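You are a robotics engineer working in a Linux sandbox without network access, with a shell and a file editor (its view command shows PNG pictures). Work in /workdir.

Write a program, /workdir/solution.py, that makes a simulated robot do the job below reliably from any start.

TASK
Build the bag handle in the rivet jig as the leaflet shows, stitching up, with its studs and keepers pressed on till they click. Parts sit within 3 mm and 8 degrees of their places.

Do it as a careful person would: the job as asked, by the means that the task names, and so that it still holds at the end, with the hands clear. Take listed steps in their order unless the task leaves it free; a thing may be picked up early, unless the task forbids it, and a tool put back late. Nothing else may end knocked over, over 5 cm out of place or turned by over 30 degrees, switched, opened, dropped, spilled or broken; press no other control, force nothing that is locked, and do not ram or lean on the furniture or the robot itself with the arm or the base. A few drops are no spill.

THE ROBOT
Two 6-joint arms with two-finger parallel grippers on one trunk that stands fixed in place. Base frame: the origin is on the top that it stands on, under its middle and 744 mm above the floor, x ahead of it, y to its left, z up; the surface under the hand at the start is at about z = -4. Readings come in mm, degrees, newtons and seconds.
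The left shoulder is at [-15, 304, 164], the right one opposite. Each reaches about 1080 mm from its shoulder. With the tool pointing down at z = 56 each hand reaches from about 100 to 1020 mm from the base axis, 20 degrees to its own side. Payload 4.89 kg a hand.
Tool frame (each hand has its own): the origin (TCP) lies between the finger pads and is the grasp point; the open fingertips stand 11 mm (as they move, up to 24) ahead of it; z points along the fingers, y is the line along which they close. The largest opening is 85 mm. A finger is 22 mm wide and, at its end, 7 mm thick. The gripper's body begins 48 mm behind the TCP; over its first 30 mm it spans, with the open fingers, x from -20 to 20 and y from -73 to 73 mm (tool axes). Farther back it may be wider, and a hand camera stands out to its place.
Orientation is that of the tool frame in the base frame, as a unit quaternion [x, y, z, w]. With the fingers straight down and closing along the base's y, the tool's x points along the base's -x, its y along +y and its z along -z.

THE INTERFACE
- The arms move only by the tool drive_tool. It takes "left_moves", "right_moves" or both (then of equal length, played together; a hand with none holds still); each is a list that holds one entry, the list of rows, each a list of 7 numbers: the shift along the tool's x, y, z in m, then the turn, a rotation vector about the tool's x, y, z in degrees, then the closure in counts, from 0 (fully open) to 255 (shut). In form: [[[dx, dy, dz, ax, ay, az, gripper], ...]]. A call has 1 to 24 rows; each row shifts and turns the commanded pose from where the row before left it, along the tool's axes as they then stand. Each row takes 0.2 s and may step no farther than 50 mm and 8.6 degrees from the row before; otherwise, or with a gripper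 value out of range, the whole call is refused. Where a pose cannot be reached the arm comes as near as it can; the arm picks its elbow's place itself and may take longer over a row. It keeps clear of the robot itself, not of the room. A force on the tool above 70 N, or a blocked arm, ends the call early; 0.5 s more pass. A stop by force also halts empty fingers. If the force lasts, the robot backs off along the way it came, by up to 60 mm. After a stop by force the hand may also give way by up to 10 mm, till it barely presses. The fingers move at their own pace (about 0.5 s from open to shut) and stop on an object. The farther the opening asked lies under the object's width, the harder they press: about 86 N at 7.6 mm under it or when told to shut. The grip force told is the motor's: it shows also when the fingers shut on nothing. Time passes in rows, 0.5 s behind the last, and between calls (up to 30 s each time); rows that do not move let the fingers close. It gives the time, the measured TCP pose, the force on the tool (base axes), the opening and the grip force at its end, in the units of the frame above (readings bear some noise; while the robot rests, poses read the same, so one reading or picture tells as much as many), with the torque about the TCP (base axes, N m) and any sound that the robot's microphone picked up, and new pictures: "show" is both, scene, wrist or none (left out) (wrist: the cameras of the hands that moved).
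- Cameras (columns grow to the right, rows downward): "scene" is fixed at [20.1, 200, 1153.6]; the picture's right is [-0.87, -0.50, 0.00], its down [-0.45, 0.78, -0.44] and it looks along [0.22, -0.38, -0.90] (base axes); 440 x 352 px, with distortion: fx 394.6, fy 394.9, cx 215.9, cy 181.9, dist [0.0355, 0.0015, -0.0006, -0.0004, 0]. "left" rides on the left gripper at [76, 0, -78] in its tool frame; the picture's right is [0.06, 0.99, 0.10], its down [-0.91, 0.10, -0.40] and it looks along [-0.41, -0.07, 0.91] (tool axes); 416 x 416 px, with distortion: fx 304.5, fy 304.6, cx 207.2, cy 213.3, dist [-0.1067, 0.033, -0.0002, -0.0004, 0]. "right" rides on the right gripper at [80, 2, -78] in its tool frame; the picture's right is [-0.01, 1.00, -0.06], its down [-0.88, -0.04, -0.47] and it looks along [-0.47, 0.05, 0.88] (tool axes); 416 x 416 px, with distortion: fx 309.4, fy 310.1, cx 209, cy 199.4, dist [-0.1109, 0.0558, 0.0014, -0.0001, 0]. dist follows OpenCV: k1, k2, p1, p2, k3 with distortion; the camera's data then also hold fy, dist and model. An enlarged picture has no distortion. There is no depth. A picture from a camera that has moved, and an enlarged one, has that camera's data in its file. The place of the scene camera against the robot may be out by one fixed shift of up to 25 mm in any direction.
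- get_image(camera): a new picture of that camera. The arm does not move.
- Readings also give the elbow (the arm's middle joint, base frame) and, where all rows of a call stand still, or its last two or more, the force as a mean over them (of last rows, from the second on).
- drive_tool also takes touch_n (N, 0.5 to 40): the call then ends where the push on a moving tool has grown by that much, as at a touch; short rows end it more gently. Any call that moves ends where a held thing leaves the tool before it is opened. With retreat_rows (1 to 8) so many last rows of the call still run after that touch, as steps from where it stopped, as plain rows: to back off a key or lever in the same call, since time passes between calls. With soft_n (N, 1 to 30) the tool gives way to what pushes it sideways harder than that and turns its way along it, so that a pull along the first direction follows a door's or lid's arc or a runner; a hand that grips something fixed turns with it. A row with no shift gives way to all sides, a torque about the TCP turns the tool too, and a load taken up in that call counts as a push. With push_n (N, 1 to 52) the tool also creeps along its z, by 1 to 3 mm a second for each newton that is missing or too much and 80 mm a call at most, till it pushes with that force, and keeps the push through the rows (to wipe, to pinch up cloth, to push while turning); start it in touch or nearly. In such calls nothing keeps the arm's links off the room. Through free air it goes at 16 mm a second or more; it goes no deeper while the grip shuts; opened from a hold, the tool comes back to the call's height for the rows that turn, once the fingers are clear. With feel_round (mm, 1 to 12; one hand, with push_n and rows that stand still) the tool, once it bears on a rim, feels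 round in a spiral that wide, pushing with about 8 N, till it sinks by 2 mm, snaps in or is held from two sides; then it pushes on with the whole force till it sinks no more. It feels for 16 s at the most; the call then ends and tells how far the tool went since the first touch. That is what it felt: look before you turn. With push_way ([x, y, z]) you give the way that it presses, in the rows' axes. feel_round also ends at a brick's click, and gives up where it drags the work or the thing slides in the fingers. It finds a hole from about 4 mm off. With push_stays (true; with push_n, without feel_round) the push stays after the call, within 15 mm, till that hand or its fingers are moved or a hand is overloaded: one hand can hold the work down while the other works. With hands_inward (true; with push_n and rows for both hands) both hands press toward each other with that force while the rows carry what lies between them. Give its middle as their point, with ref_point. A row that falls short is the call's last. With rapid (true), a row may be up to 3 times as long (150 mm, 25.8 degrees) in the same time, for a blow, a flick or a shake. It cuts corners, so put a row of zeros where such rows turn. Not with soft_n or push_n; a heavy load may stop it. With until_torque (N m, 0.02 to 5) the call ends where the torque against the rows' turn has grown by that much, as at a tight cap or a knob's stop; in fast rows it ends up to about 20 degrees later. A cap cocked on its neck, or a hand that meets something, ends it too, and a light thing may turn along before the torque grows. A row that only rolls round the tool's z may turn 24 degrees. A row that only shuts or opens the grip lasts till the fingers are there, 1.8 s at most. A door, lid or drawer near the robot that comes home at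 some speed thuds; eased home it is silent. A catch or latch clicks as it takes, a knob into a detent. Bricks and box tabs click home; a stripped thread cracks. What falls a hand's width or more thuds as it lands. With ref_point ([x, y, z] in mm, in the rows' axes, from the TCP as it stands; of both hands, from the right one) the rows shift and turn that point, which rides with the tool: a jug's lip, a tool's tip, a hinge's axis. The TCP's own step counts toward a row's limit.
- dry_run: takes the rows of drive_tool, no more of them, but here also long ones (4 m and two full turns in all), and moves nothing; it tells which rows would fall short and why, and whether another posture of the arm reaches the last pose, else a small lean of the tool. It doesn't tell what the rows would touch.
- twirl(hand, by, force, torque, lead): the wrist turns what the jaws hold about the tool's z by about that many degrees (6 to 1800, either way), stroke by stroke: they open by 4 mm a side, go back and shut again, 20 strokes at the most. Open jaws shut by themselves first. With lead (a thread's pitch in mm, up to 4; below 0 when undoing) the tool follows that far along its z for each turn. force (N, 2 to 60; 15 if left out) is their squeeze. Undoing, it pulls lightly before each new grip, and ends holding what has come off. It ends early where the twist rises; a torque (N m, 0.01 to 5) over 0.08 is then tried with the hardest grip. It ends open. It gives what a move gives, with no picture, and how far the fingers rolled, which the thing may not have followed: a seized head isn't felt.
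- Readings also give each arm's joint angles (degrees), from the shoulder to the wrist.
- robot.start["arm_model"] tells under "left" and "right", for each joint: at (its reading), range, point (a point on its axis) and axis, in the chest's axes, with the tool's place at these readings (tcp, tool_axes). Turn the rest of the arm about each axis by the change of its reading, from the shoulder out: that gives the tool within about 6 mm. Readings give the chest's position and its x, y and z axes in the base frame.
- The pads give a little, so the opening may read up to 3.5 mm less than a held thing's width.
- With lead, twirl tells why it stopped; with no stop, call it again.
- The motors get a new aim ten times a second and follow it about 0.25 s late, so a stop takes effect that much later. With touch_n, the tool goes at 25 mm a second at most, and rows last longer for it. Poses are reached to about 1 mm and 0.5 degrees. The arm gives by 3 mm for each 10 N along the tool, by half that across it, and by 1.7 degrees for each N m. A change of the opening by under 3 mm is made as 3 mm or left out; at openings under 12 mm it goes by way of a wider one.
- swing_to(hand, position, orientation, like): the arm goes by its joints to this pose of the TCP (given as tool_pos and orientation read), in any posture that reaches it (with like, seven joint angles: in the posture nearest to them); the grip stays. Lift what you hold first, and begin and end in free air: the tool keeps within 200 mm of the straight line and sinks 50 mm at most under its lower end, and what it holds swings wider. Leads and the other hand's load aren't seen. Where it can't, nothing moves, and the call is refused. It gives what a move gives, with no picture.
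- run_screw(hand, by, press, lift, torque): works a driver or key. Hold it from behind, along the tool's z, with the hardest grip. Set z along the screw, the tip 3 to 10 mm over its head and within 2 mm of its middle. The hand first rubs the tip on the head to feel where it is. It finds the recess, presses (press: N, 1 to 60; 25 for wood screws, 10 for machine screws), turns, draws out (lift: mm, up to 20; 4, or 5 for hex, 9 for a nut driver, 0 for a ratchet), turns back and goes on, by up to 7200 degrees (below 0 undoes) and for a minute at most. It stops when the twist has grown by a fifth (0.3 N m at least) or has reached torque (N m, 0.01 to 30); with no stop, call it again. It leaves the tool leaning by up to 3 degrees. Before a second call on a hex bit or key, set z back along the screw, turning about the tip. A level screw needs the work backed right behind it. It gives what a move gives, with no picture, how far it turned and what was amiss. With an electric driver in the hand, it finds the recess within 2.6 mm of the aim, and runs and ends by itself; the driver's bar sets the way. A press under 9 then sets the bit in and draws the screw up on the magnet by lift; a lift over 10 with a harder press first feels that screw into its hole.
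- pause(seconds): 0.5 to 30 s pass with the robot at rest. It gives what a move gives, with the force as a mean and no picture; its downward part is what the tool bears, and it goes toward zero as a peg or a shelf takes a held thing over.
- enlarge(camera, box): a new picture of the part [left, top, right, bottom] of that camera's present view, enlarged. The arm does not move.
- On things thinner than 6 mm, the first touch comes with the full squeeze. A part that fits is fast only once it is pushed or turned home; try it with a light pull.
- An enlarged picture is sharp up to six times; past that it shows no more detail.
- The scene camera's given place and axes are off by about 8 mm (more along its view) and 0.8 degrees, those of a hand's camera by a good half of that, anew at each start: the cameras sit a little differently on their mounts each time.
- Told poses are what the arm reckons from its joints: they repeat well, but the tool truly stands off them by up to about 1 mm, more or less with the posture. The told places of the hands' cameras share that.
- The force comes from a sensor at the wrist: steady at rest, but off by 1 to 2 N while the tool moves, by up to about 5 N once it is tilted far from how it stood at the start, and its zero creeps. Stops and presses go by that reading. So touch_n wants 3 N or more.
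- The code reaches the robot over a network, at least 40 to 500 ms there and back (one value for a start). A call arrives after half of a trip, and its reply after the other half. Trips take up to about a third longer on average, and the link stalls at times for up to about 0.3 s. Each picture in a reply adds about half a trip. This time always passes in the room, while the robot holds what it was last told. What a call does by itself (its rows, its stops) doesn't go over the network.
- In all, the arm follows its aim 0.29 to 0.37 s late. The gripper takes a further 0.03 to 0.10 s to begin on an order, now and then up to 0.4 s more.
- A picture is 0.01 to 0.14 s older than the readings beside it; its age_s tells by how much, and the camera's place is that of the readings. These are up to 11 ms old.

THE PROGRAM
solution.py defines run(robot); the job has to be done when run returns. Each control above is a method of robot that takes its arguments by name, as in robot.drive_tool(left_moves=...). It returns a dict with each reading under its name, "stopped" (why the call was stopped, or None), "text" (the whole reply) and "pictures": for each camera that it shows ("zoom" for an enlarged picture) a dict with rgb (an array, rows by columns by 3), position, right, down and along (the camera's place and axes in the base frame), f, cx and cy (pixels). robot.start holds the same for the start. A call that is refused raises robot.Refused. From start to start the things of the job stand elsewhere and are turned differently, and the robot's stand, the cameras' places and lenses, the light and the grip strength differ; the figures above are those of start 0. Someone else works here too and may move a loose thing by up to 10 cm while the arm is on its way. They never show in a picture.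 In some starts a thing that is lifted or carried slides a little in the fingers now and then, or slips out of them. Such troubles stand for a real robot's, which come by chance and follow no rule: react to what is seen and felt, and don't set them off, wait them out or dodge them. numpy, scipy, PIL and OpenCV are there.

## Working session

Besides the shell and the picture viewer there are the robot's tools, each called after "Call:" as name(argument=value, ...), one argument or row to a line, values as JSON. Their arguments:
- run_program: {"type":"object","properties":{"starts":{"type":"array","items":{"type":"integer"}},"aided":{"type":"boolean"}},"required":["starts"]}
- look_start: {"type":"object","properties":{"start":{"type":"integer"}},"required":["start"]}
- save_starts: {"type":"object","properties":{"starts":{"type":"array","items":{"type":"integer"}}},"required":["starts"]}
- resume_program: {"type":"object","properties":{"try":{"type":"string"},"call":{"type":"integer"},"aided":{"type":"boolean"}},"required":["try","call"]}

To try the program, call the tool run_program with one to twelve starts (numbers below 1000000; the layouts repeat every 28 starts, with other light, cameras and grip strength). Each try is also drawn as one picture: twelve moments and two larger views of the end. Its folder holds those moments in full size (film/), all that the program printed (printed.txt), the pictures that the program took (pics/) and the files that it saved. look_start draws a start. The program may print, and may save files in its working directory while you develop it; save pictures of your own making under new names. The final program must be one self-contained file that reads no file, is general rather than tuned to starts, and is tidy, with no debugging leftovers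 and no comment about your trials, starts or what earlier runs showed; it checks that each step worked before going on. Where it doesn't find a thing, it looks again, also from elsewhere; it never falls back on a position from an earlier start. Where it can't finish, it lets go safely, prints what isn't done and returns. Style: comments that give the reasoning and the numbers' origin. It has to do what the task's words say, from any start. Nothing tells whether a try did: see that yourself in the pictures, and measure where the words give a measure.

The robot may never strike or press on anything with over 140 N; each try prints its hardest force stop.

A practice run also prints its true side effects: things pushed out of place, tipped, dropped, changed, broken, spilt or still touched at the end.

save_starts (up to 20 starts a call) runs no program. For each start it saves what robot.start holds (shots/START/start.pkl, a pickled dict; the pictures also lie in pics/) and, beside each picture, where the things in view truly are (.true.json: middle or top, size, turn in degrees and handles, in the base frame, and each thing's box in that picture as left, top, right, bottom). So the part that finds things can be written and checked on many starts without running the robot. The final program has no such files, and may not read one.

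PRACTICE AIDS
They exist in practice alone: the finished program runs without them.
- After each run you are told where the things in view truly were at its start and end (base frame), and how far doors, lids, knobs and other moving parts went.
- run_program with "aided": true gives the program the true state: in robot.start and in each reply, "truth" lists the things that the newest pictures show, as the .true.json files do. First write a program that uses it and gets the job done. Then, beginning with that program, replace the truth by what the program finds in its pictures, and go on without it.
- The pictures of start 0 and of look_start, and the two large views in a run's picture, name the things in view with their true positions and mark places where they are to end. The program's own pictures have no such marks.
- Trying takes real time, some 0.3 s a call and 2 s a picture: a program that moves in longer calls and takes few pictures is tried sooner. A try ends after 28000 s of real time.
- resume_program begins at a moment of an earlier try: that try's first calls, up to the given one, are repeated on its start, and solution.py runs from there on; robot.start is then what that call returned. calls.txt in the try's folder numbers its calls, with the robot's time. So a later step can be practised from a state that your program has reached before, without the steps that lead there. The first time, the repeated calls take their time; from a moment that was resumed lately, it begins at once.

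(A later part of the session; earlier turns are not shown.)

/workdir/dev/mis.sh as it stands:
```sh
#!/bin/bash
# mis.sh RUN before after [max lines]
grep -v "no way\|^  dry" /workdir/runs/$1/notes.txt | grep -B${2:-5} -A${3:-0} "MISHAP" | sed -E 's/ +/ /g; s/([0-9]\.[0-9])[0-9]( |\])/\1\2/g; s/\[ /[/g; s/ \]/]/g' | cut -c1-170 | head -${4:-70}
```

Call:
run_program(
  starts=[241,242,243,244,245,246,247,248,249,250],
)

```text
start 241: the program ran to its end; ended at 1134 s after 547 calls; force stops 0; side effects: none; picture: runs/051_start241/film.png
truly, at the start (base frame, mm): beige lining strip middle [217.0, 172.0, 16.0], turned 46.0 degrees; red core strip middle [145.0, 259.0, 16.0], turned -136.0 degrees; stitched black top strip middle [172.0, 215.0, 16.0], turned -136.0 degrees; brown ring tab middle [369.0, -462.0, 17.0], turned -66.0 degrees; brown ring tab middle [426.0, -437.0, 17.0], turned -66.0 degrees; brass rivet post middle [348.0, -42.0, 7.0], turned 95.0 degrees; brass rivet post middle [473.0, -179.0, 7.0], turned -107.0 degrees; brass rivet post middle [420.0, -313.0, 7.0], turned 34.0 degrees; brass rivet post middle [318.0, -474.0, 7.0], turned -173.0 degrees; brass rivet post middle [175.0, -346.0, 7.0], turned -128.0 degrees; brass keeper middle [449.0, -261.0, 3.0], turned 63.0 degrees; silver dome stud middle [246.0, -252.0, 4.0], turned 95.0 degrees; silver dome stud middle [399.0, -51.0, 4.0], turned 32.0 degrees; silver dome stud middle [228.0, -612.0, 4.0], turned 166.0 degrees; silver dome stud middle [254.0, -408.0, 4.0], turned 46.0 degrees; silver dome stud middle [495.0, -519.0, 4.0], turned -22.0 degrees
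truly, at the end (base frame, mm): beige lining strip middle [306.0, -135.0, 22.0], turned 104.0 degrees; red core strip middle [306.0, -136.0, 26.0], turned 104.0 degrees; stitched black top strip middle [306.0, -136.0, 30.0], turned -76.0 degrees; brown ring tab middle [342.0, -279.0, 26.0], turned -76.0 degrees; brown ring tab middle [270.0, 8.0, 26.0], turned 104.0 degrees; brass keeper middle [328.0, -226.0, 28.0], turned 104.0 degrees; brass keeper middle [284.0, -46.0, 28.0], turned -76.0 degrees; silver dome stud middle [275.0, -11.0, 39.0], turned 107.0 degrees; silver dome stud middle [336.0, -259.0, 39.0], turned -49.0 degrees; silver dome stud middle [306.0, -135.0, 39.0], turned -84.0 degrees; silver dome stud middle [320.0, -192.0, 39.0], turned 32.0 degrees; silver dome stud middle [292.0, -78.0, 39.0], turned 62.0 degrees; tab rest middle [397.0, -447.0, 6.0], turned -66.0 degrees; leather rest middle [178.0, 213.0, 6.0], turned -49.0 degrees
The handle is built; all studs and keepers have clicked.

start 242: the program ran to its end; ended at 878 s after 507 calls; force stops 0; side effects: none; picture: runs/051_start242/film.png
truly, at the start (base frame, mm): stitched black top strip middle [129.0, 155.0, 16.0], turned -172.0 degrees; red core strip middle [106.0, 265.0, 16.0], turned -173.0 degrees; beige lining strip middle [118.0, 212.0, 16.0], turned -171.0 degrees; brown ring tab middle [285.0, -471.0, 17.0], turned -64.0 degrees; brown ring tab middle [337.0, -439.0, 17.0], turned -34.0 degrees; brass rivet post middle [357.0, -85.0, 7.0], turned 110.0 degrees; brass rivet post middle [558.0, -473.0, 7.0], turned -29.0 degrees; brass keeper middle [454.0, -490.0, 3.0], turned -162.0 degrees; brass keeper middle [376.0, -330.0, 3.0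], turned 178.0 degrees; silver dome stud middle [77.0, -206.0, 4.0], turned 3.0 degrees; silver dome stud middle [375.0, -593.0, 4.0], turned -90.0 degrees; silver dome stud middle [331.0, -141.0, 4.0], turned 179.0 degrees; silver dome stud middle [292.0, -609.0, 4.0], turned -20.0 degrees; silver dome stud middle [140.0, -101.0, 4.0], turned 174.0 degrees; leaflet middle [581.0, -1.0, 132.0], turned -81.0 degrees; tab rest middle [307.0, -451.0, 6.0], turned -64.0 degrees
truly, at the end (base frame, mm): stitched black top strip middle [234.0, -117.0, 22.0], turned -78.0 degrees; red core strip middle [233.0, -117.0, 26.0], turned 102.0 degrees; beige lining strip middle [233.0, -117.0, 30.0], turned 102.0 degrees; brown ring tab middle [202.0, 31.0, 26.0], turned 102.0 degrees; brown ring tab middle [265.0, -264.0, 26.0], turned -78.0 degrees; brass keeper middle [213.0, -25.0, 28.0], turned -78.0 degrees; brass keeper middle [253.0, -208.0, 28.0], turned -78.0 degrees; silver dome stud middle [206.0, 9.0, 39.0], turned -44.0 degrees; silver dome stud middle [245.0, -175.0, 39.0], turned 8.0 degrees; silver dome stud middle [233.0, -117.0, 39.0], turned -169.0 degrees; silver dome stud middle [220.0, -60.0, 39.0], turned 82.0 degrees; silver dome stud middle [260.0, -242.0, 39.0], turned -167.0 degrees; tab rest middle [305.0, -456.0, 6.0], turned -64.0 degrees
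The handle is built; all studs and keepers have clicked.

start 243: the program ran to its end; ended at 1500 s after 766 calls; force stops 1, the hardest at 70 N; side effects: none; picture: runs/051_start243/film.png
truly, at the start (base frame, mm): stitched black top strip middle [205.0, 219.0, 18.0], turned 3.0 degrees; red core strip middle [184.0, 333.0, 18.0], turned -175.0 degrees; beige lining strip middle [197.0, 276.0, 18.0], turned -175.0 degrees; brown ring tab middle [226.0, -311.0, 17.0], turned -130.0 degrees; brass rivet post middle [340.0, -447.0, 7.0], turned 32.0 degrees; brass rivet post middle [337.0, -388.0, 7.0], turned 70.0 degrees; brass keeper middle [445.0, -64.0, 3.0], turned -76.0 degrees; brass keeper middle [584.0, -287.0, 3.0], turned 79.0 degrees; silver dome stud middle [403.0, -462.0, 4.0], turned 159.0 degrees; silver dome stud middle [256.0, -168.0, 4.0], turned 47.0 degrees; silver dome stud middle [483.0, -219.0, 4.0], turned 80.0 degrees; silver dome stud middle [235.0, -435.0, 4.0], turned 129.0 degrees; silver dome stud middle [480.0, -369.0, 4.0], turned 130.0 degrees; leaflet middle [626.0, 18.0, 128.0], turned -78.0 degrees; tab rest middle [206.0, -287.0, 7.0], turned -106.0 degrees
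truly, at the end (base frame, mm): stitched black top strip middle [305.0, -36.0, 21.0], turned -80.0 degrees; red core strip middle [305.0, -36.0, 24.0], turned 100.0 degrees; beige lining strip middle [305.0, -36.0, 27.0], turned -80.0 degrees; brown ring tab middle [328.0, -169.0, 24.0], turned -80.0 degrees; brown ring tab middle [282.0, 97.0, 24.0], turned 100.0 degrees; brass rivet post middle [324.0, -150.0, 25.0], turned 135.0 degrees; brass keeper middle [320.0, -119.0, 26.0], turned -80.0 degrees; brass keeper middle [291.0, 47.0, 26.0], turned 100.0 degrees; silver dome stud middle [296.0, 16.0, 36.0], turned -138.0 degrees; silver dome stud middle [284.0, 78.0, 36.0], turned 115.0 degrees; silver dome stud middle [314.0, -88.0, 36.0], turned 60.0 degrees; silver dome stud middle [304.0, -36.0, 36.0], turned 158.0 degrees; silver dome stud middle [324.0, -150.0, 36.0], turned -134.0 degrees; tab rest middle [211.0, -291.0, 7.0], turned -107.0 degrees; leather rest middle [197.0, 276.0, 7.0], turned -82.0 degrees
Trying again: the rivet post slipped out of the fingers.
Trying again: the ring tab slipped out of the fingers.
Trying again: the dome stud slipped out of the fingers.
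Trying again: the dome stud did not click on.
Trying again: the dome stud could not be got between the fingers.
The handle is built; all studs and keepers have clicked.

start 244: the program ran to its end; ended at 1160 s after 765 calls; force stops 0; side effects: none; picture: runs/051_start244/film.png
truly, at the start (base frame, mm): beige lining strip middle [262.0, 236.0, 13.0], turned -6.0 degrees; red core strip middle [270.0, 366.0, 13.0], turned 0.0 degrees; stitched black top strip middle [267.0, 298.0, 13.0], turned 180.0 degrees; brown ring tab middle [291.0, -439.0, 14.0], turned -53.0 degrees; brown ring tab middle [339.0, -402.0, 14.0], turned -52.0 degrees; brass rivet post middle [502.0, -466.0, 4.0], turned 175.0 degrees; brass rivet post middle [431.0, -431.0, 4.0], turned 114.0 degrees; brass rivet post middle [581.0, -472.0, 4.0], turned 52.0 degrees; brass keeper middle [536.0, -368.0, 0.0], turned 64.0 degrees; brass keeper middle [378.0, -18.0, 0.0], turned 69.0 degrees; silver dome stud middle [451.0, -233.0, 1.0], turned -180.0 degrees; silver dome stud middle [416.0, 36.0, 1.0], turned 40.0 degrees; silver dome stud middle [306.0, -541.0, 1.0], turned 130.0 degrees; silver dome stud middle [435.0, -97.0, 1.0], turned -173.0 degrees; leaflet middle [613.0, -8.0, 135.0], turned -76.0 degrees; tab rest middle [313.0, -418.0, 3.0], turned -53.0 degrees
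truly, at the end (base frame, mm): beige lining strip middle [300.0, -60.0, 18.0], turned -80.0 degrees; red core strip middle [299.0, -59.0, 21.0], turned -80.0 degrees; stitched black top strip middle [300.0, -61.0, 25.0], turned 100.0 degrees; brown ring tab middle [325.0, -198.0, 21.0], turned -80.0 degrees; brown ring tab middle [275.0, 80.0, 21.0], turned 100.0 degrees; brass rivet post middle [300.0, -60.0, 23.0], turned 22.0 degrees; brass rivet post middle [310.0, -115.0, 23.0], turned 157.0 degrees; brass keeper middle [316.0, -148.0, 24.0], turned 100.0 degrees; brass keeper middle [284.0, 26.0, 24.0], turned 100.0 degrees; silver dome stud middle [289.0, -6.0, 34.0], turned -140.0 degrees; silver dome stud middle [321.0, -179.0, 34.0], turned -37.0 degrees; silver dome stud middle [310.0, -115.0, 34.0], turned 74.0 degrees; silver dome stud middle [300.0, -60.0, 34.0], turned -149.0 degrees; silver dome stud middle [278.0, 59.0, 34.0], turned -162.0 degrees; tab rest middle [312.0, -421.0, 3.0], turned -51.0 degrees; leather rest middle [271.0, 300.0, 3.0], turned -95.0 degrees
Trying again: the beige strip slipped out of the fingers.
Trying again: the beige strip slipped out of the fingers.
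Trying again: the beige strip could not be got between the fingers.
Trying again: the ring tab slipped out of the fingers.
Trying again: the ring tab could not be got between the fingers.
Trying again: the keeper slipped out of the fingers.
The handle is built; all studs and keepers have clicked.

start 245: the program ran to its end; ended at 1662 s after 848 calls; force stops 0; side effects: none; picture: runs/051_start245/film.png
truly, at the start (base frame, mm): beige lining strip middle [295.0, 310.0, 17.0], turned 19.0 degrees; red core strip middle [286.0, 374.0, 17.0], turned 3.0 degrees; stitched black top strip middle [297.0, 248.0, 17.0], turned -160.0 degrees; brown ring tab middle [275.0, -363.0, 16.0], turned -69.0 degrees; brown ring tab middle [327.0, -328.0, 16.0], turned -63.0 degrees; brass rivet post middle [460.0, -82.0, 7.0], turned -94.0 degrees; brass rivet post middle [447.0, 6.0, 7.0], turned 130.0 degrees; brass rivet post middle [365.0, -467.0, 7.0], turned 90.0 degrees; brass keeper middle [653.0, -370.0, 3.0], turned -145.0 degrees; brass keeper middle [327.0, -493.0, 3.0], turned -46.0 degrees; silver dome stud middle [513.0, -410.0, 3.0], turned 173.0 degrees; silver dome stud middle [403.0, 26.0, 3.0], turned -88.0 degrees; silver dome stud middle [508.0, -157.0, 3.0], turned 119.0 degrees; silver dome stud middle [498.0, -299.0, 3.0], turned 37.0 degrees; silver dome stud middle [416.0, -374.0, 3.0], turned -120.0 degrees; leaflet middle [651.0, 37.0, 130.0], turned -83.0 degrees
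truly, at the end (base frame, mm): beige lining strip middle [312.0, -36.0, 21.0], turned -85.0 degrees; stitched black top strip middle [312.0, -37.0, 28.0], turned 95.0 degrees; brown ring tab middle [301.0, 104.0, 24.0], turned 94.0 degrees; brown ring tab middle [324.0, -177.0, 24.0], turned -85.0 degrees; brass keeper middle [305.0, 52.0, 26.0], turned 95.0 degrees; brass keeper middle [319.0, -125.0, 26.0], turned 95.0 degrees; silver dome stud middle [322.0, -158.0, 37.0], turned -118.0 degrees; silver dome stud middle [307.0, 19.0, 37.0], turned -50.0 degrees; silver dome stud middle [302.0, 84.0, 37.0], turned 126.0 degrees; silver dome stud middle [312.0, -37.0, 37.0], turned -70.0 degrees; tab rest middle [294.0, -341.0, 6.0], turned -63.0 degrees; leather rest middle [292.0, 314.0, 6.0], turned -86.0 degrees
Trying again: the core strip slipped out of the fingers.
Trying again: the keeper slipped out of the fingers.
Trying again: the keeper slipped out of the fingers.
Trying again: the keeper slipped out of the fingers.
Trying again: the keeper slipped out of the fingers.
Trying again: the keeper could not be got between the fingers.
The handle is built; all studs and keepers have clicked.

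start 246: the program ran to its end; ended at 809 s after 518 calls; force stops 0; side effects: none; picture: runs/051_start246/film.png
truly, at the start (base frame, mm): stitched black top strip middle [235.0, 198.0, 17.0], turned 9.0 degrees; red core strip middle [224.0, 316.0, 17.0], turned -161.0 degrees; beige lining strip middle [226.0, 252.0, 17.0], turned 11.0 degrees; brown ring tab middle [367.0, -497.0, 18.0], turned -41.0 degrees; brown ring tab middle [413.0, -459.0, 18.0], turned -32.0 degrees; brass rivet post middle [488.0, -325.0, 8.0], turned 33.0 degrees; brass rivet post middle [469.0, -145.0, 8.0], turned 136.0 degrees; brass rivet post middle [504.0, -180.0, 8.0], turned -140.0 degrees; brass rivet post middle [199.0, -551.0, 8.0], turned 35.0 degrees; brass keeper middle [292.0, -665.0, 4.0], turned -149.0 degrees; brass keeper middle [555.0, -381.0, 4.0], turned -165.0 degrees; silver dome stud middle [430.0, -183.0, 5.0], turned 47.0 degrees; silver dome stud middle [315.0, -619.0, 5.0], turned -139.0 degrees; leaflet middle [655.0, -68.0, 141.0], turned -75.0 degrees
truly, at the end (base frame, mm): beige lining strip middle [318.0, -136.0, 28.0], turned -79.0 degrees; brown ring tab middle [293.0, -2.0, 25.0], turned 100.0 degrees; brown ring tab middle [343.0, -271.0, 25.0], turned -79.0 degrees; brass rivet post middle [317.0, -136.0, 26.0], turned 157.0 degrees; brass rivet post middle [308.0, -83.0, 26.0], turned -107.0 degrees; brass rivet post middle [328.0, -189.0, 26.0], turned 113.0 degrees; brass keeper middle [302.0, -51.0, 27.0], turned -80.0 degrees; brass keeper middle [334.0, -220.0, 27.0], turned -79.0 degrees; silver dome stud middle [340.0, -252.0, 37.0], turned -29.0 degrees; silver dome stud middle [308.0, -83.0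, 37.0], turned -118.0 degrees; silver dome stud middle [296.0, -20.0, 37.0], turned -122.0 degrees; tab rest middle [384.0, -476.0, 7.0], turned -41.0 degrees; leather rest middle [226.0, 257.0, 7.0], turned -84.0 degrees
The handle is built; all studs and keepers have clicked.

start 247: the program ran to its end; ended at 887 s after 552 calls; force stops 0; side effects: none; picture: runs/051_start247/film.png
truly, at the start (base frame, mm): stitched black top strip middle [311.0, 398.0, 12.0], turned -147.0 degrees; red core strip middle [285.0, 447.0, 12.0], turned 37.0 degrees; beige lining strip middle [343.0, 343.0, 12.0], turned 27.0 degrees; brown ring tab middle [218.0, -302.0, 10.0], turned -71.0 degrees; brown ring tab middle [272.0, -287.0, 11.0], turned -86.0 degrees; brass rivet post middle [399.0, 1.0, 0.0], turned -68.0 degrees; brass rivet post middle [416.0, -342.0, 0.0], turned -95.0 degrees; brass keeper middle [510.0, -380.0, -4.0], turned -111.0 degrees; brass keeper middle [458.0, -230.0, -4.0], turned 123.0 degrees; silver dome stud middle [253.0, -195.0, -3.0], turned 97.0 degrees; silver dome stud middle [342.0, -269.0, -3.0], turned -118.0 degrees; silver dome stud middle [407.0, -74.0, -3.0], turned 118.0 degrees; silver dome stud middle [328.0, -311.0, -3.0], turned 31.0 degrees; leaflet middle [634.0, 25.0, 123.0], turned -90.0 degrees; tab rest middle [241.0, -286.0, 0.0], turned -86.0 degrees
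truly, at the end (base frame, mm): stitched black top strip middle [268.0, 26.0, 13.0], turned -89.0 degrees; red core strip middle [267.0, 27.0, 17.0], turned 91.0 degrees; beige lining strip middle [267.0, 26.0, 20.0], turned -89.0 degrees; brown ring tab middle [265.0, 158.0, 17.0], turned 92.0 degrees; brown ring tab middle [270.0, -104.0, 17.0], turned -89.0 degrees; brass rivet post middle [266.0, 139.0, 18.0], turned 153.0 degrees; brass rivet post middle [267.0, 78.0, 18.0], turned 65.0 degrees; brass keeper middle [266.0, 108.0, 19.0], turned -89.0 degrees; brass keeper middle [269.0, -56.0, 19.0], turned -89.0 degrees; silver dome stud middle [269.0, -86.0, 28.0], turned 61.0 degrees; silver dome stud middle [268.0, -25.0, 28.0], turned -136.0 degrees; silver dome stud middle [267.0, 27.0, 28.0], turned 82.0 degrees; silver dome stud middle [266.0, 139.0, 28.0], turned -177.0 degrees; leather rest middle [315.0, 396.0, 1.0], turned -63.0 degrees; tab rest middle [241.0, -286.0, 0.0], turned -86.0 degrees
Trying again: the rivet post could not be got between the fingers.
The handle is built; all studs and keepers have clicked.

start 248: the program ran to its end; ended at 787 s after 495 calls; force stops 0; side effects: none; picture: runs/051_start248/film.png
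truly, at the start (base frame, mm): stitched black top strip middle [333.0, 507.0, 16.0], turned -174.0 degrees; red core strip middle [333.0, 576.0, 16.0], turned 22.0 degrees; beige lining strip middle [336.0, 446.0, 16.0], turned 12.0 degrees; brown ring tab middle [275.0, -224.0, 17.0], turned -31.0 degrees; brown ring tab middle [321.0, -185.0, 17.0], turned -50.0 degrees; brass rivet post middle [347.0, -149.0, 7.0], turned 176.0 degrees; brass rivet post middle [338.0, -376.0, 7.0], turned -176.0 degrees; brass rivet post middle [533.0, -207.0, 7.0], turned 129.0 degrees; brass rivet post middle [438.0, -225.0, 7.0], turned 4.0 degrees; brass keeper middle [373.0, 52.0, 3.0], turned 109.0 degrees; brass keeper middle [314.0, 282.0, 3.0], turned 144.0 degrees; silver dome stud middle [338.0, -340.0, 4.0], turned 17.0 degrees; silver dome stud middle [366.0, 217.0, 4.0], turned 135.0 degrees; silver dome stud middle [351.0, 101.0, 4.0], turned -151.0 degrees; silver dome stud middle [126.0, 181.0, 4.0], turned 122.0 degrees; silver dome stud middle [402.0, -168.0, 4.0], turned 178.0 degrees
truly, at the end (base frame, mm): stitched black top strip middle [251.0, 133.0, 22.0], turned 99.0 degrees; beige lining strip middle [250.0, 133.0, 29.0], turned -81.0 degrees; brown ring tab middle [274.0, -11.0, 25.0], turned -82.0 degrees; brown ring tab middle [227.0, 276.0, 25.0], turned 99.0 degrees; brass rivet post middle [242.0, 189.0, 27.0], turned -180.0 degrees; brass rivet post middle [231.0, 256.0, 27.0], turned -178.0 degrees; brass rivet post middle [259.0, 76.0, 27.0], turned 59.0 degrees; brass rivet post middle [251.0, 133.0, 27.0], turned -145.0 degrees; brass rivet post middle [270.0, 10.0, 27.0], turned 60.0 degrees; brass keeper middle [236.0, 223.0,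 28.0], turned 100.0 degrees; brass keeper middle [265.0, 44.0, 28.0], turned 100.0 degrees; silver dome stud middle [270.0, 10.0, 38.0], turned 35.0 degrees; silver dome stud middle [251.0, 133.0, 38.0], turned 110.0 degrees; silver dome stud middle [259.0, 76.0, 38.0], turned -71.0 degrees; silver dome stud middle [242.0, 189.0, 38.0], turned 157.0 degrees; silver dome stud middle [231.0, 256.0, 38.0], turned -3.0 degrees
The handle is built; all studs and keepers have clicked.

start 249: the program ran to its end; ended at 1538 s after 893 calls; force stops 0; side effects: none; picture: runs/051_start249/film.png
truly, at the start (base frame, mm): stitched black top strip middle [541.0, 396.0, 18.0], turned -12.0 degrees; red core strip middle [537.0, 455.0, 18.0], turned -10.0 degrees; beige lining strip middle [541.0, 338.0, 18.0], turned -8.0 degrees; brown ring tab middle [305.0, -165.0, 17.0], turned -95.0 degrees; brown ring tab middle [366.0, -168.0, 17.0], turned -97.0 degrees; brass rivet post middle [189.0, 67.0, 8.0], turned 22.0 degrees; brass rivet post middle [490.0, -5.0, 8.0], turned -82.0 degrees; brass rivet post middle [363.0, -40.0, 8.0], turned 69.0 degrees; brass rivet post middle [225.0, 197.0, 8.0], turned 59.0 degrees; brass keeper middle [465.0, 93.0, 4.0], turned 69.0 degrees; brass keeper middle [350.0, -326.0, 4.0], turned 144.0 degrees; silver dome stud middle [263.0, 210.0, 5.0], turned -135.0 degrees; silver dome stud middle [344.0, -277.0, 5.0], turned -64.0 degrees; silver dome stud middle [195.0, -257.0, 5.0], turned -171.0 degrees; leaflet middle [643.0, 15.0, 124.0], turned -98.0 degrees; leather rest middle [540.0, 394.0, 7.0], turned -92.0 degrees
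truly, at the end (base frame, mm): stitched black top strip middle [316.0, 148.0, 23.0], turned -98.0 degrees; red core strip middle [316.0, 148.0, 27.0], turned -98.0 degrees; beige lining strip middle [316.0, 149.0, 31.0], turned 82.0 degrees; brown ring tab middle [293.0, -2.0, 27.0], turned -98.0 degrees; brown ring tab middle [338.0, 299.0, 27.0], turned 81.0 degrees; brass keeper middle [302.0, 55.0, 29.0], turned 82.0 degrees; brass keeper middle [330.0, 243.0, 29.0], turned -98.0 degrees; silver dome stud middle [297.0, 20.0, 40.0], turned -154.0 degrees; silver dome stud middle [306.0, 89.0, 40.0], turned -42.0 degrees; silver dome stud middle [335.0, 277.0, 40.0], turned 85.0 degrees; silver dome stud middle [315.0, 148.0, 40.0], turned 151.0 degrees; silver dome stud middle [324.0, 207.0, 40.0], turned -132.0 degrees; leather rest middle [540.0, 394.0, 7.0], turned -92.0 degrees; tab rest middle [337.0, -152.0, 6.0], turned -90.0 degrees
Trying again: the rivet post could not be got between the fingers.
Trying again: the core strip slipped out of the fingers.
Trying again: the ring tab slipped out of the fingers.
Trying again: the dome stud slipped out of the fingers.
Trying again: the dome stud does not go into its seat.
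Trying again: the dome stud could not be got between the fingers.
Trying again: the keeper slipped out of the fingers.
Trying again: the keeper slipped out of the fingers.
Trying again: the keeper slipped out of the fingers.
The handle is built; all studs and keepers have clicked.

start 250: the program ran to its end; ended at 986 s after 536 calls; force stops 0; side effects: none; picture: runs/051_start250/film.png
truly, at the start (base frame, mm): beige lining strip middle [288.0, 278.0, 18.0], turned 160.0 degrees; red core strip middle [310.0, 332.0, 18.0], turned -33.0 degrees; stitched black top strip middle [262.0, 236.0, 18.0], turned 164.0 degrees; brown ring tab middle [208.0, -316.0, 18.0], turned -85.0 degrees; brown ring tab middle [267.0, -311.0, 18.0], turned -85.0 degrees; brass rivet post middle [228.0, -480.0, 7.0], turned -154.0 degrees; brass keeper middle [158.0, -358.0, 3.0], turned -73.0 degrees; brass keeper middle [49.0, -212.0, 3.0], turned -12.0 degrees; leaflet middle [543.0, -94.0, 135.0], turned -89.0 degrees
truly, at the end (base frame, mm): beige lining strip middle [182.0, -18.0, 21.0], turned 86.0 degrees; red core strip middle [182.0, -19.0, 24.0], turned -93.0 degrees; stitched black top strip middle [182.0, -19.0, 28.0], turned 86.0 degrees; brown ring tab middle [191.0, 117.0, 24.0], turned 86.0 degrees; brown ring tab middle [174.0, -156.0, 24.0], turned -94.0 degrees; brass keeper middle [187.0, 67.0, 26.0], turned 86.0 degrees; brass keeper middle [177.0, -104.0, 26.0], turned -94.0 degrees; silver dome stud middle [189.0, 98.0, 36.0], turned 162.0 degrees; silver dome stud middle [185.0, 35.0, 36.0], turned 15.0 degrees; leather rest middle [287.0, 283.0, 7.0], turned -116.0 degrees; tab rest middle [237.0, -311.0, 7.0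], turned -85.0 degrees; leaflet middle [543.0, -94.0, 135.0], turned -89.0 degrees
The handle is built; all studs and keepers have clicked.
```

```bash
cd /workdir; ls runs/051_start243; grep -c "leant\|blocked\|travel off" runs/049*/notes.txt runs/051*/notes.txt | grep -v ":0"; dev/mis.sh 051_start243 7 3 | cut -c1-170 | tail -42
```

```text
calls.txt
film
film.png
log.pkl
notes.txt
pics
printed.txt
solution.py
trace.pkl
held 74 [7.0 -0.1 24.1] [0.0 -0.1 0.3] [0.0 -0.0 -0.4] trust 0.8 0.8 w 24.1
 >> 663.8 stopped in row 6 (right hand): the held thing left the tool
MISHAP the ring tab slipped out of the fingers [273.2 -186.4 87.2] 663.8
view 75 right [193.1 -128.4 204.7] 1062 t 676.2
view 76 right [337.2 -188.4 249.7] 993 t 681.7
hover tab 1.0 [273.3 -196.6 15.8] right 7.7 59.5 0 (90, 0, 0) t 686.4
--
 press 50 [306. -36.8 64.6] [-4.4 4.8 43.9]
 eased [305.1 -36.1 64.7] [0.2 1.2 6.7]
hover stud 0.9 [403.8 -462.6 -1.5] right 0 15 0 (140, 0, 0) t 1022.9
inspect 103 stud [403.2 -461.0 -1.6] [-0.6 1.5 -0.0] yaw -0.0 slant 0.0 trust 0.8 1.0 
 grip [0.0 0.2 -0.2] w -0.0 17.7 [-0.4 -0.2 0.1] [-0.0 -0.3 24.4]
held 104 [0.9 -0.1 23.1] [1.0 -0.0 -1.2] [-0. -0.9 0.] trust 0.6 0.9 w 14.4
 >> 1044.1 stopped in row 16 (right hand): the held thing left the tool
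MISHAP the dome stud slipped out of the fingers [428.3 -199.7 82.6] 1044.1
view 105 right [325.0 -157.3 184.4] 1093 t 1053.0
view 106 right [394.9 -169.6 202.5] 1064 t 1056.8
hover stud 1.0 [427.3 -200.6 -2.1] right 0 15 0 (200, 0, 0) t 1061.2
--
PLACE stud [0.5 0.9 5.4] [-0.4 0.4 0.2]
 >> 1107.7 the right tool went since the first touch: [0.9, -1.8, -1.8]
 felt [1.0 -1.0 3.6] [-0.7 -0.5 8.1]
held 111 [-4.0 -1.0 25.4] [-3.3 -1.0 0.4] [-0.0 3.3 0.] trust 0.0 0.6 w 12.6
 >> 1116.5 stopped in row 8 (right hand): touch
PLACE stud [0.6 -0.0 2.8] [-0.4 -0.4 1.4]
 top [0.1 0.8 -3.7] [-0.2 0.1 0.1]
MISHAP the dome stud did not click on [293.8 16.8 105.9] 1129.2
view 112 right [277.7 97.3 182.7] 1092 t 1135.7
view 113 right [318.1 17.8 225.5] 1049 t 1144.6
hover stud 1.0 [294.5 16.7 29.7] right 0 15 0 (160, 0, 0) t 1150.2
--
hover stud 0.9 [300.4 -26.0 29.7] right 0 15 0 (20, -8, 0) t 1157.5
inspect 115 stud [311.4 -13.6 38.5] [10.9 12.4 8.7] yaw -79.9 slant 99.6 trust -0.0 0.6 stray
hover stud 0.6 [311.4 -13.6 38.5] right 0 14 0 (80, -16, 0) t 1171.6
inspect 116 stud [304.3 -16.6 29.6] [-7.0 -3.0 -8.8] yaw 1.7 slant 0.2 trust 0.3 0.7 stray
hover stud 0.7 [304.3 -16.6 29.6] right 0 15 0 (80, -8, 0) t 1178.3
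inspect 117 stud [304.6 -17.5 29.6] [0.2 -0.8 -0.0] yaw 0.0 slant 0.2 trust 0.4 0.6 stray
 grip [-0.1 0.1 -0.0] w -1.8 18.3 [-0.1 -0.1 0.1] [-3.5 0.2 26.3]
MISHAP the dome stud could not be got between the fingers [304.6 -17.8 56.2] 1188.2
view 118 right [418.6 -57.8 169.] 1098 t 1197.0
view 119 right [373.9 -67.2 211.4] 1062 t 1200.9
hover stud 1.0 [304.6 -17.5 29.6] right 0 15 0 (100, -16, 0) t 1205.6
```

```bash
cd /workdir && grep -B9 "MISHAP the dome stud does not\|MISHAP the rivet post could not" runs/051_start249/notes.txt runs/051_start247/notes.txt -h | cut -c1-170; grep -B4 "MISHAP" runs/051_start245/notes.txt | cut -c1-170 | tail -30
```

```text
held 35 [ 3.19 -0.58 29.11] [ 0.22 -0.46  0.03] [-0.03  0.   -0.  ] trust 0.84 0.84 w 6.3
   >> 176.1 stopped in row 6 (right hand): touch
PLACE post [0.13 0.27 2.42] [-0.4 -0.6  0.1]
   >> 181.5 the right tool went since the first touch: [0.6, -1.4, 0.1] | stopped in row 1 (right hand): it sank and bears again, or is held from two sides
  felt [ 0.33 -1.33  0.22] [-0.9  1.   0.9]
check 36 post [-0.21 -0.35 -0.04] turn 0.17 0.16 trust 0.86
hover post 0.98 [190.49  67.51  -1.98] right 0 5.8 4 (240, 0, 0) t 188.2
inspect 37 post [188.89  66.93  -1.97] [-1.59 -0.58  0.  ] yaw 0.0 slant 0.0 trust 0.9 0.9 
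  grip [ 0.3   0.41 -0.07] w -2.28 0.1 [-0.2  0.3  0.6] [ 4.54  0.   28.07]
MISHAP the rivet post could not be got between the fingers [191.2  70.8  26.1] 193.9
--
   >> 869.9 stopped in row 3 (left hand): touch
PLACE stud [ 0.22 -0.37 10.69] [-1.2 -0.6  0.4]
   >> 887.2 the left tool went since the first touch: [-1.5, -1.0, -0.7]
  felt [-0.48 -1.57  9.49] [ 0.5 -1.6  8.3]
held 116 [-1.87 -0.35 25.8 ] [-0.04 -0.44 -0.96] [-0.    0.04  0.  ] trust 0.49 0.6 w 15.5
   >> 892.9 stopped in row 3 (left hand): touch
PLACE stud [ 1.05 -0.31 10.74] [-1.5 -0.8  1. ]
   >> 910.3 the left tool went since the first touch: [-1.1, 2.7, -0.2]
  felt [ 0.45  2.19 10.34] [ 1.  -1.4  5.7]
MISHAP the dome stud does not go into its seat [333.9 276.8  82.1] 912.7
--
view 25 right [ 451.82 -274.42  311.71] 495 t 121.8
view 26 right [311.89  82.35 307.12] 473 t 126.8
view 27 left [269.98 459.81 324.27] 356 t 135.3
view 28 left [105.75 173.42 234.47] 315 t 140.2
view 29 left [588.2  280.12 280.24] 230 t 151.4
view 30 right [142.43 -47.65 316.53] 0 t 164.1
hover post 1.0 [ 415.42 -341.52   -7.88] right 0 5.8 4 (20, 0, 0) t 171.2
inspect 31 post [ 416.71 -342.03   -7.84] [ 1.29 -0.51  0.04] yaw 0.0 slant 0.0 trust 0.91 0.91 
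  grip [0.08 0.15 0.49] w -1.46 0.0 [0.  0.5 0.8] [ 4.15  0.   27.99]
MISHAP the rivet post could not be got between the fingers [ 415.1 -345.5   20.2] 177.6
--
hover keeper 0.88 [ 652.91 -371.49   -2.69] right 0 32 0 (180, 0, 0) t 903.4
inspect 92 keeper [ 652.44 -371.13   -2.8 ] [-0.47  0.36 -0.12] yaw 0.94 slant 0.0 trust 0.93 0.93 
  grip [0.16 0.33 0.13] w -0.1 16.1 [0.1 0.6 0.7] [ 0.27 -0.19 26.2 ]
   >> 911.9 stopped in row 3 (right hand): the held thing left the tool
MISHAP the keeper slipped out of the fingers [ 652.2 -370.7   31.4] 911.9
--
inspect 95 keeper [ 651.87 -371.06   -2.86] [-0.06 -0.18 -0.18] yaw 0.26 slant 0.0 trust 0.91 0.91 stray
  grip [ 0.13  0.16 -0.01] w -0.1 16.5 [0.3 0.  0.6] [ 0.16 -0.12 26.06]
held 96 [ 1.1  -0.06 26.46] [ 0.94 -0.04  0.39] [ 0.01  3.52 -0.04] trust 0.44 0.77 w 32.3
   >> 954.4 stopped in row 11 (right hand): the held thing left the tool
MISHAP the keeper slipped out of the fingers [ 575.3 -173.9  118.5] 954.4
--
hover keeper 0.87 [ 571.34 -262.1     8.98] right 0 32 0 (0, -50, 0) t 1000.5
inspect 101 keeper [ 571.46 -261.89    9.01] [0.13 0.2  0.03] yaw 0.16 slant 179.63 trust 0.85 0.85 stray
  grip [ 0.27 -0.25  0.45] w -0.1 17.9 [-2.3 -1.   0.2] [-2.12 -0.45 16.85]
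   >> 1018.9 stopped in row 24 (right hand): the held thing left the tool
MISHAP the keeper slipped out of the fingers [437.8 -23.5  87.8] 1018.9
--
hover keeper 0.73 [466.39 -92.75   9.37] right 0 32 0 (0, -60, 0) t 1172.0
inspect 112 keeper [466.3  -92.75   9.47] [-0.09 -0.    0.1 ] yaw -0.24 slant 179.62 trust 0.87 0.87 stray
  grip [ 0.02 -0.35  0.44] w -0.1 18.3 [-1.1 -1.1  0. ] [-1.31  0.18 17.55]
   >> 1188.8 heard: thud | stopped in row 17 (right hand): the held thing left the tool
MISHAP the keeper slipped out of the fingers [ 280.7 -183.3  211.5] 1188.8
--
view 136 right [  95.28 -171.14  305.49] 80 t 1488.1
hover keeper 0.19 [ 249.67 -304.47   -2.69] left 0 32 0 (180, -8, 0) t 1496.7
inspect 137 keeper [ 248.73 -303.68   -2.66] [-0.94  0.79  0.03] yaw -2.65 slant 0.0 trust 0.53 0.53 stray
  grip [ 0.23 -0.15  1.38] w 2.0 24.9 [-1.   1.5  1.9] [-1.04 -0.27 28.88]
MISHAP the keeper could not be got between the fingers [ 249.4 -306.5   26.1] 1505.6
```

```bash
cd /workdir && cat dev/final.py && python3 dev/final.py && wc solution.py
```

```text
import ast,glob,re
s=''.join(open(f).read() for f in sorted(glob.glob('/workdir/src/*.py')) if 'debug' not in f)
lines=[l for l in s.split('\n') if not re.match(r'\s*((if .*: )?note\(|odd\(|LOG\[|RINGS\.|TRUTH\[|first = found.trust)',l)]
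s='\n'.join(lines)
for n in ast.walk(ast.parse(s)):
    if isinstance(n,ast.Call) and getattr(n.func,'id','')=='keep':
        l=lines[n.lineno-1]; a=n.args[1]
        lines[n.lineno-1]=l[:n.col_offset]+l[a.col_offset:a.end_col_offset]+l[n.end_col_offset:]
s='\n'.join(lines).rstrip()+'\n'
assert not re.search(r'\b(note|keep|odd)\(|LOG|RINGS|TRUTH|QUIET',s)
compile(s,'s','exec'); open('/workdir/solution.py','w').write(s)
for i,l in enumerate(s.split('\n'),1):
    if len(l)>100: print(i,len(l),l.strip()[:60])
print(s.count('\n'),'lines')
144 101 # 8 mm short of the stretched arm, some degrees inside the j
146 103 and abs(swing) < 165 and abs(pitch) < 130 and 25 < bend < 15
238 104 return np.median(self.sample(colours(self.rgb), pixels[seen]
266 101 red, green, blue = np.moveaxis(np.log(cv2.GaussianBlur(np.fl
586 101 "black": ((-3, -0.2, -0.12), (-0.5, 0.13, 0.12)), "tab": ((-
785 101 ends = [view.distance(middle + way * scale * heading(yaw)) <
906 101 pixels = self.picture.project(part.at(points))[:, None] + no
925 101 return ((self.picture.project(posed(x).at(points)) - edges) 
934 102 slopes = np.transpose([(misses(x + step) - miss) / 0.01 for 
1012 101 self.opening, self.grip_force = reply[self.name + "_width"],
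1174 102 stopped = self.drive(path[1:], ROW_SHIFT / (1.8 if self.held
1217 102 options.append((bother + 2 * max(ROOMY + 4 - room, 0) if roo
1233 101 if self.grip_force > FIRM or self.opening < self.asked_openi
1282 101 OVERHANG = 70.0  # the arms may pass the table's sides by th
1382 103 sheet, fit = match_sheet(picture, self.table, sheet + corner
1395 101 (hand.camera_at(place, R), R) for R in (aim(yaw, -22) for ya
1498 103 """1 if a loose part cannot lie like this, in the air or ins
1514 102 and flat_gap(other.balls(), np.r_[point, 0][None]) < 0 for o
1520 101 return np.vstack(self.in_the_way + [part.balls() for part in
1523 103 """Note what a finger has met beside a part: under either, u
1537 101 covered = under(*self.jig.fittings(), *(part.box() for part 
1562 102 self.add(Part(name, at_height(middle, level), turn("z", yaw)
1592 103 """Strike out what was sighted at a part's place, but not th
1611 101 """Begin a new search, which starts within `spread` of the p
1619 103 worth = 0.15 ** self.looks * np.exp(-(x / min(self.spread, 3
1690 102 aside = np.clip(grip.shown + np.sign(grasp.tilt) * max(11 - 
1761 101 turns = range(-3, 4) if strip else [0] if part.kind.round an
1780 103 seeds = view.search([pose.moved((level - pose.foot()) * UP) 
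1863 102 if hand.drive([(hand.p - 46 * UP, R)], 2, touch_n=4) and han
1878 103 """Bring a hand over the part, for a grasp that also suits o
1891 101 """Whether a part taken like this is first set down where th
1942 102 if short or not hand.gripping or abs(hand.opening - width) >
1995 102 for cost, rest, offer, after, grasp, wait, p in sorted(optio
2000 102 touched = taker.drive([grasp_pose(part, grasp, self.stock)[:
2013 102 """Tool poses, turned from `lean` about the vertical, that l
2066 102 # Where a part ends on the jig, from how far above that it i
2074 104 Seat("tab", POCKETS[0], LEATHER, 18, (180,)), Seat("tab", PO
2093 102 options.append((cost + crowding(p, R, hand.opening + RELEASE
2178 101 if cost < np.inf and hand.other.park(rest) and hand.travel(p
2312 lines
  2312  15296 121381 solution.py
```

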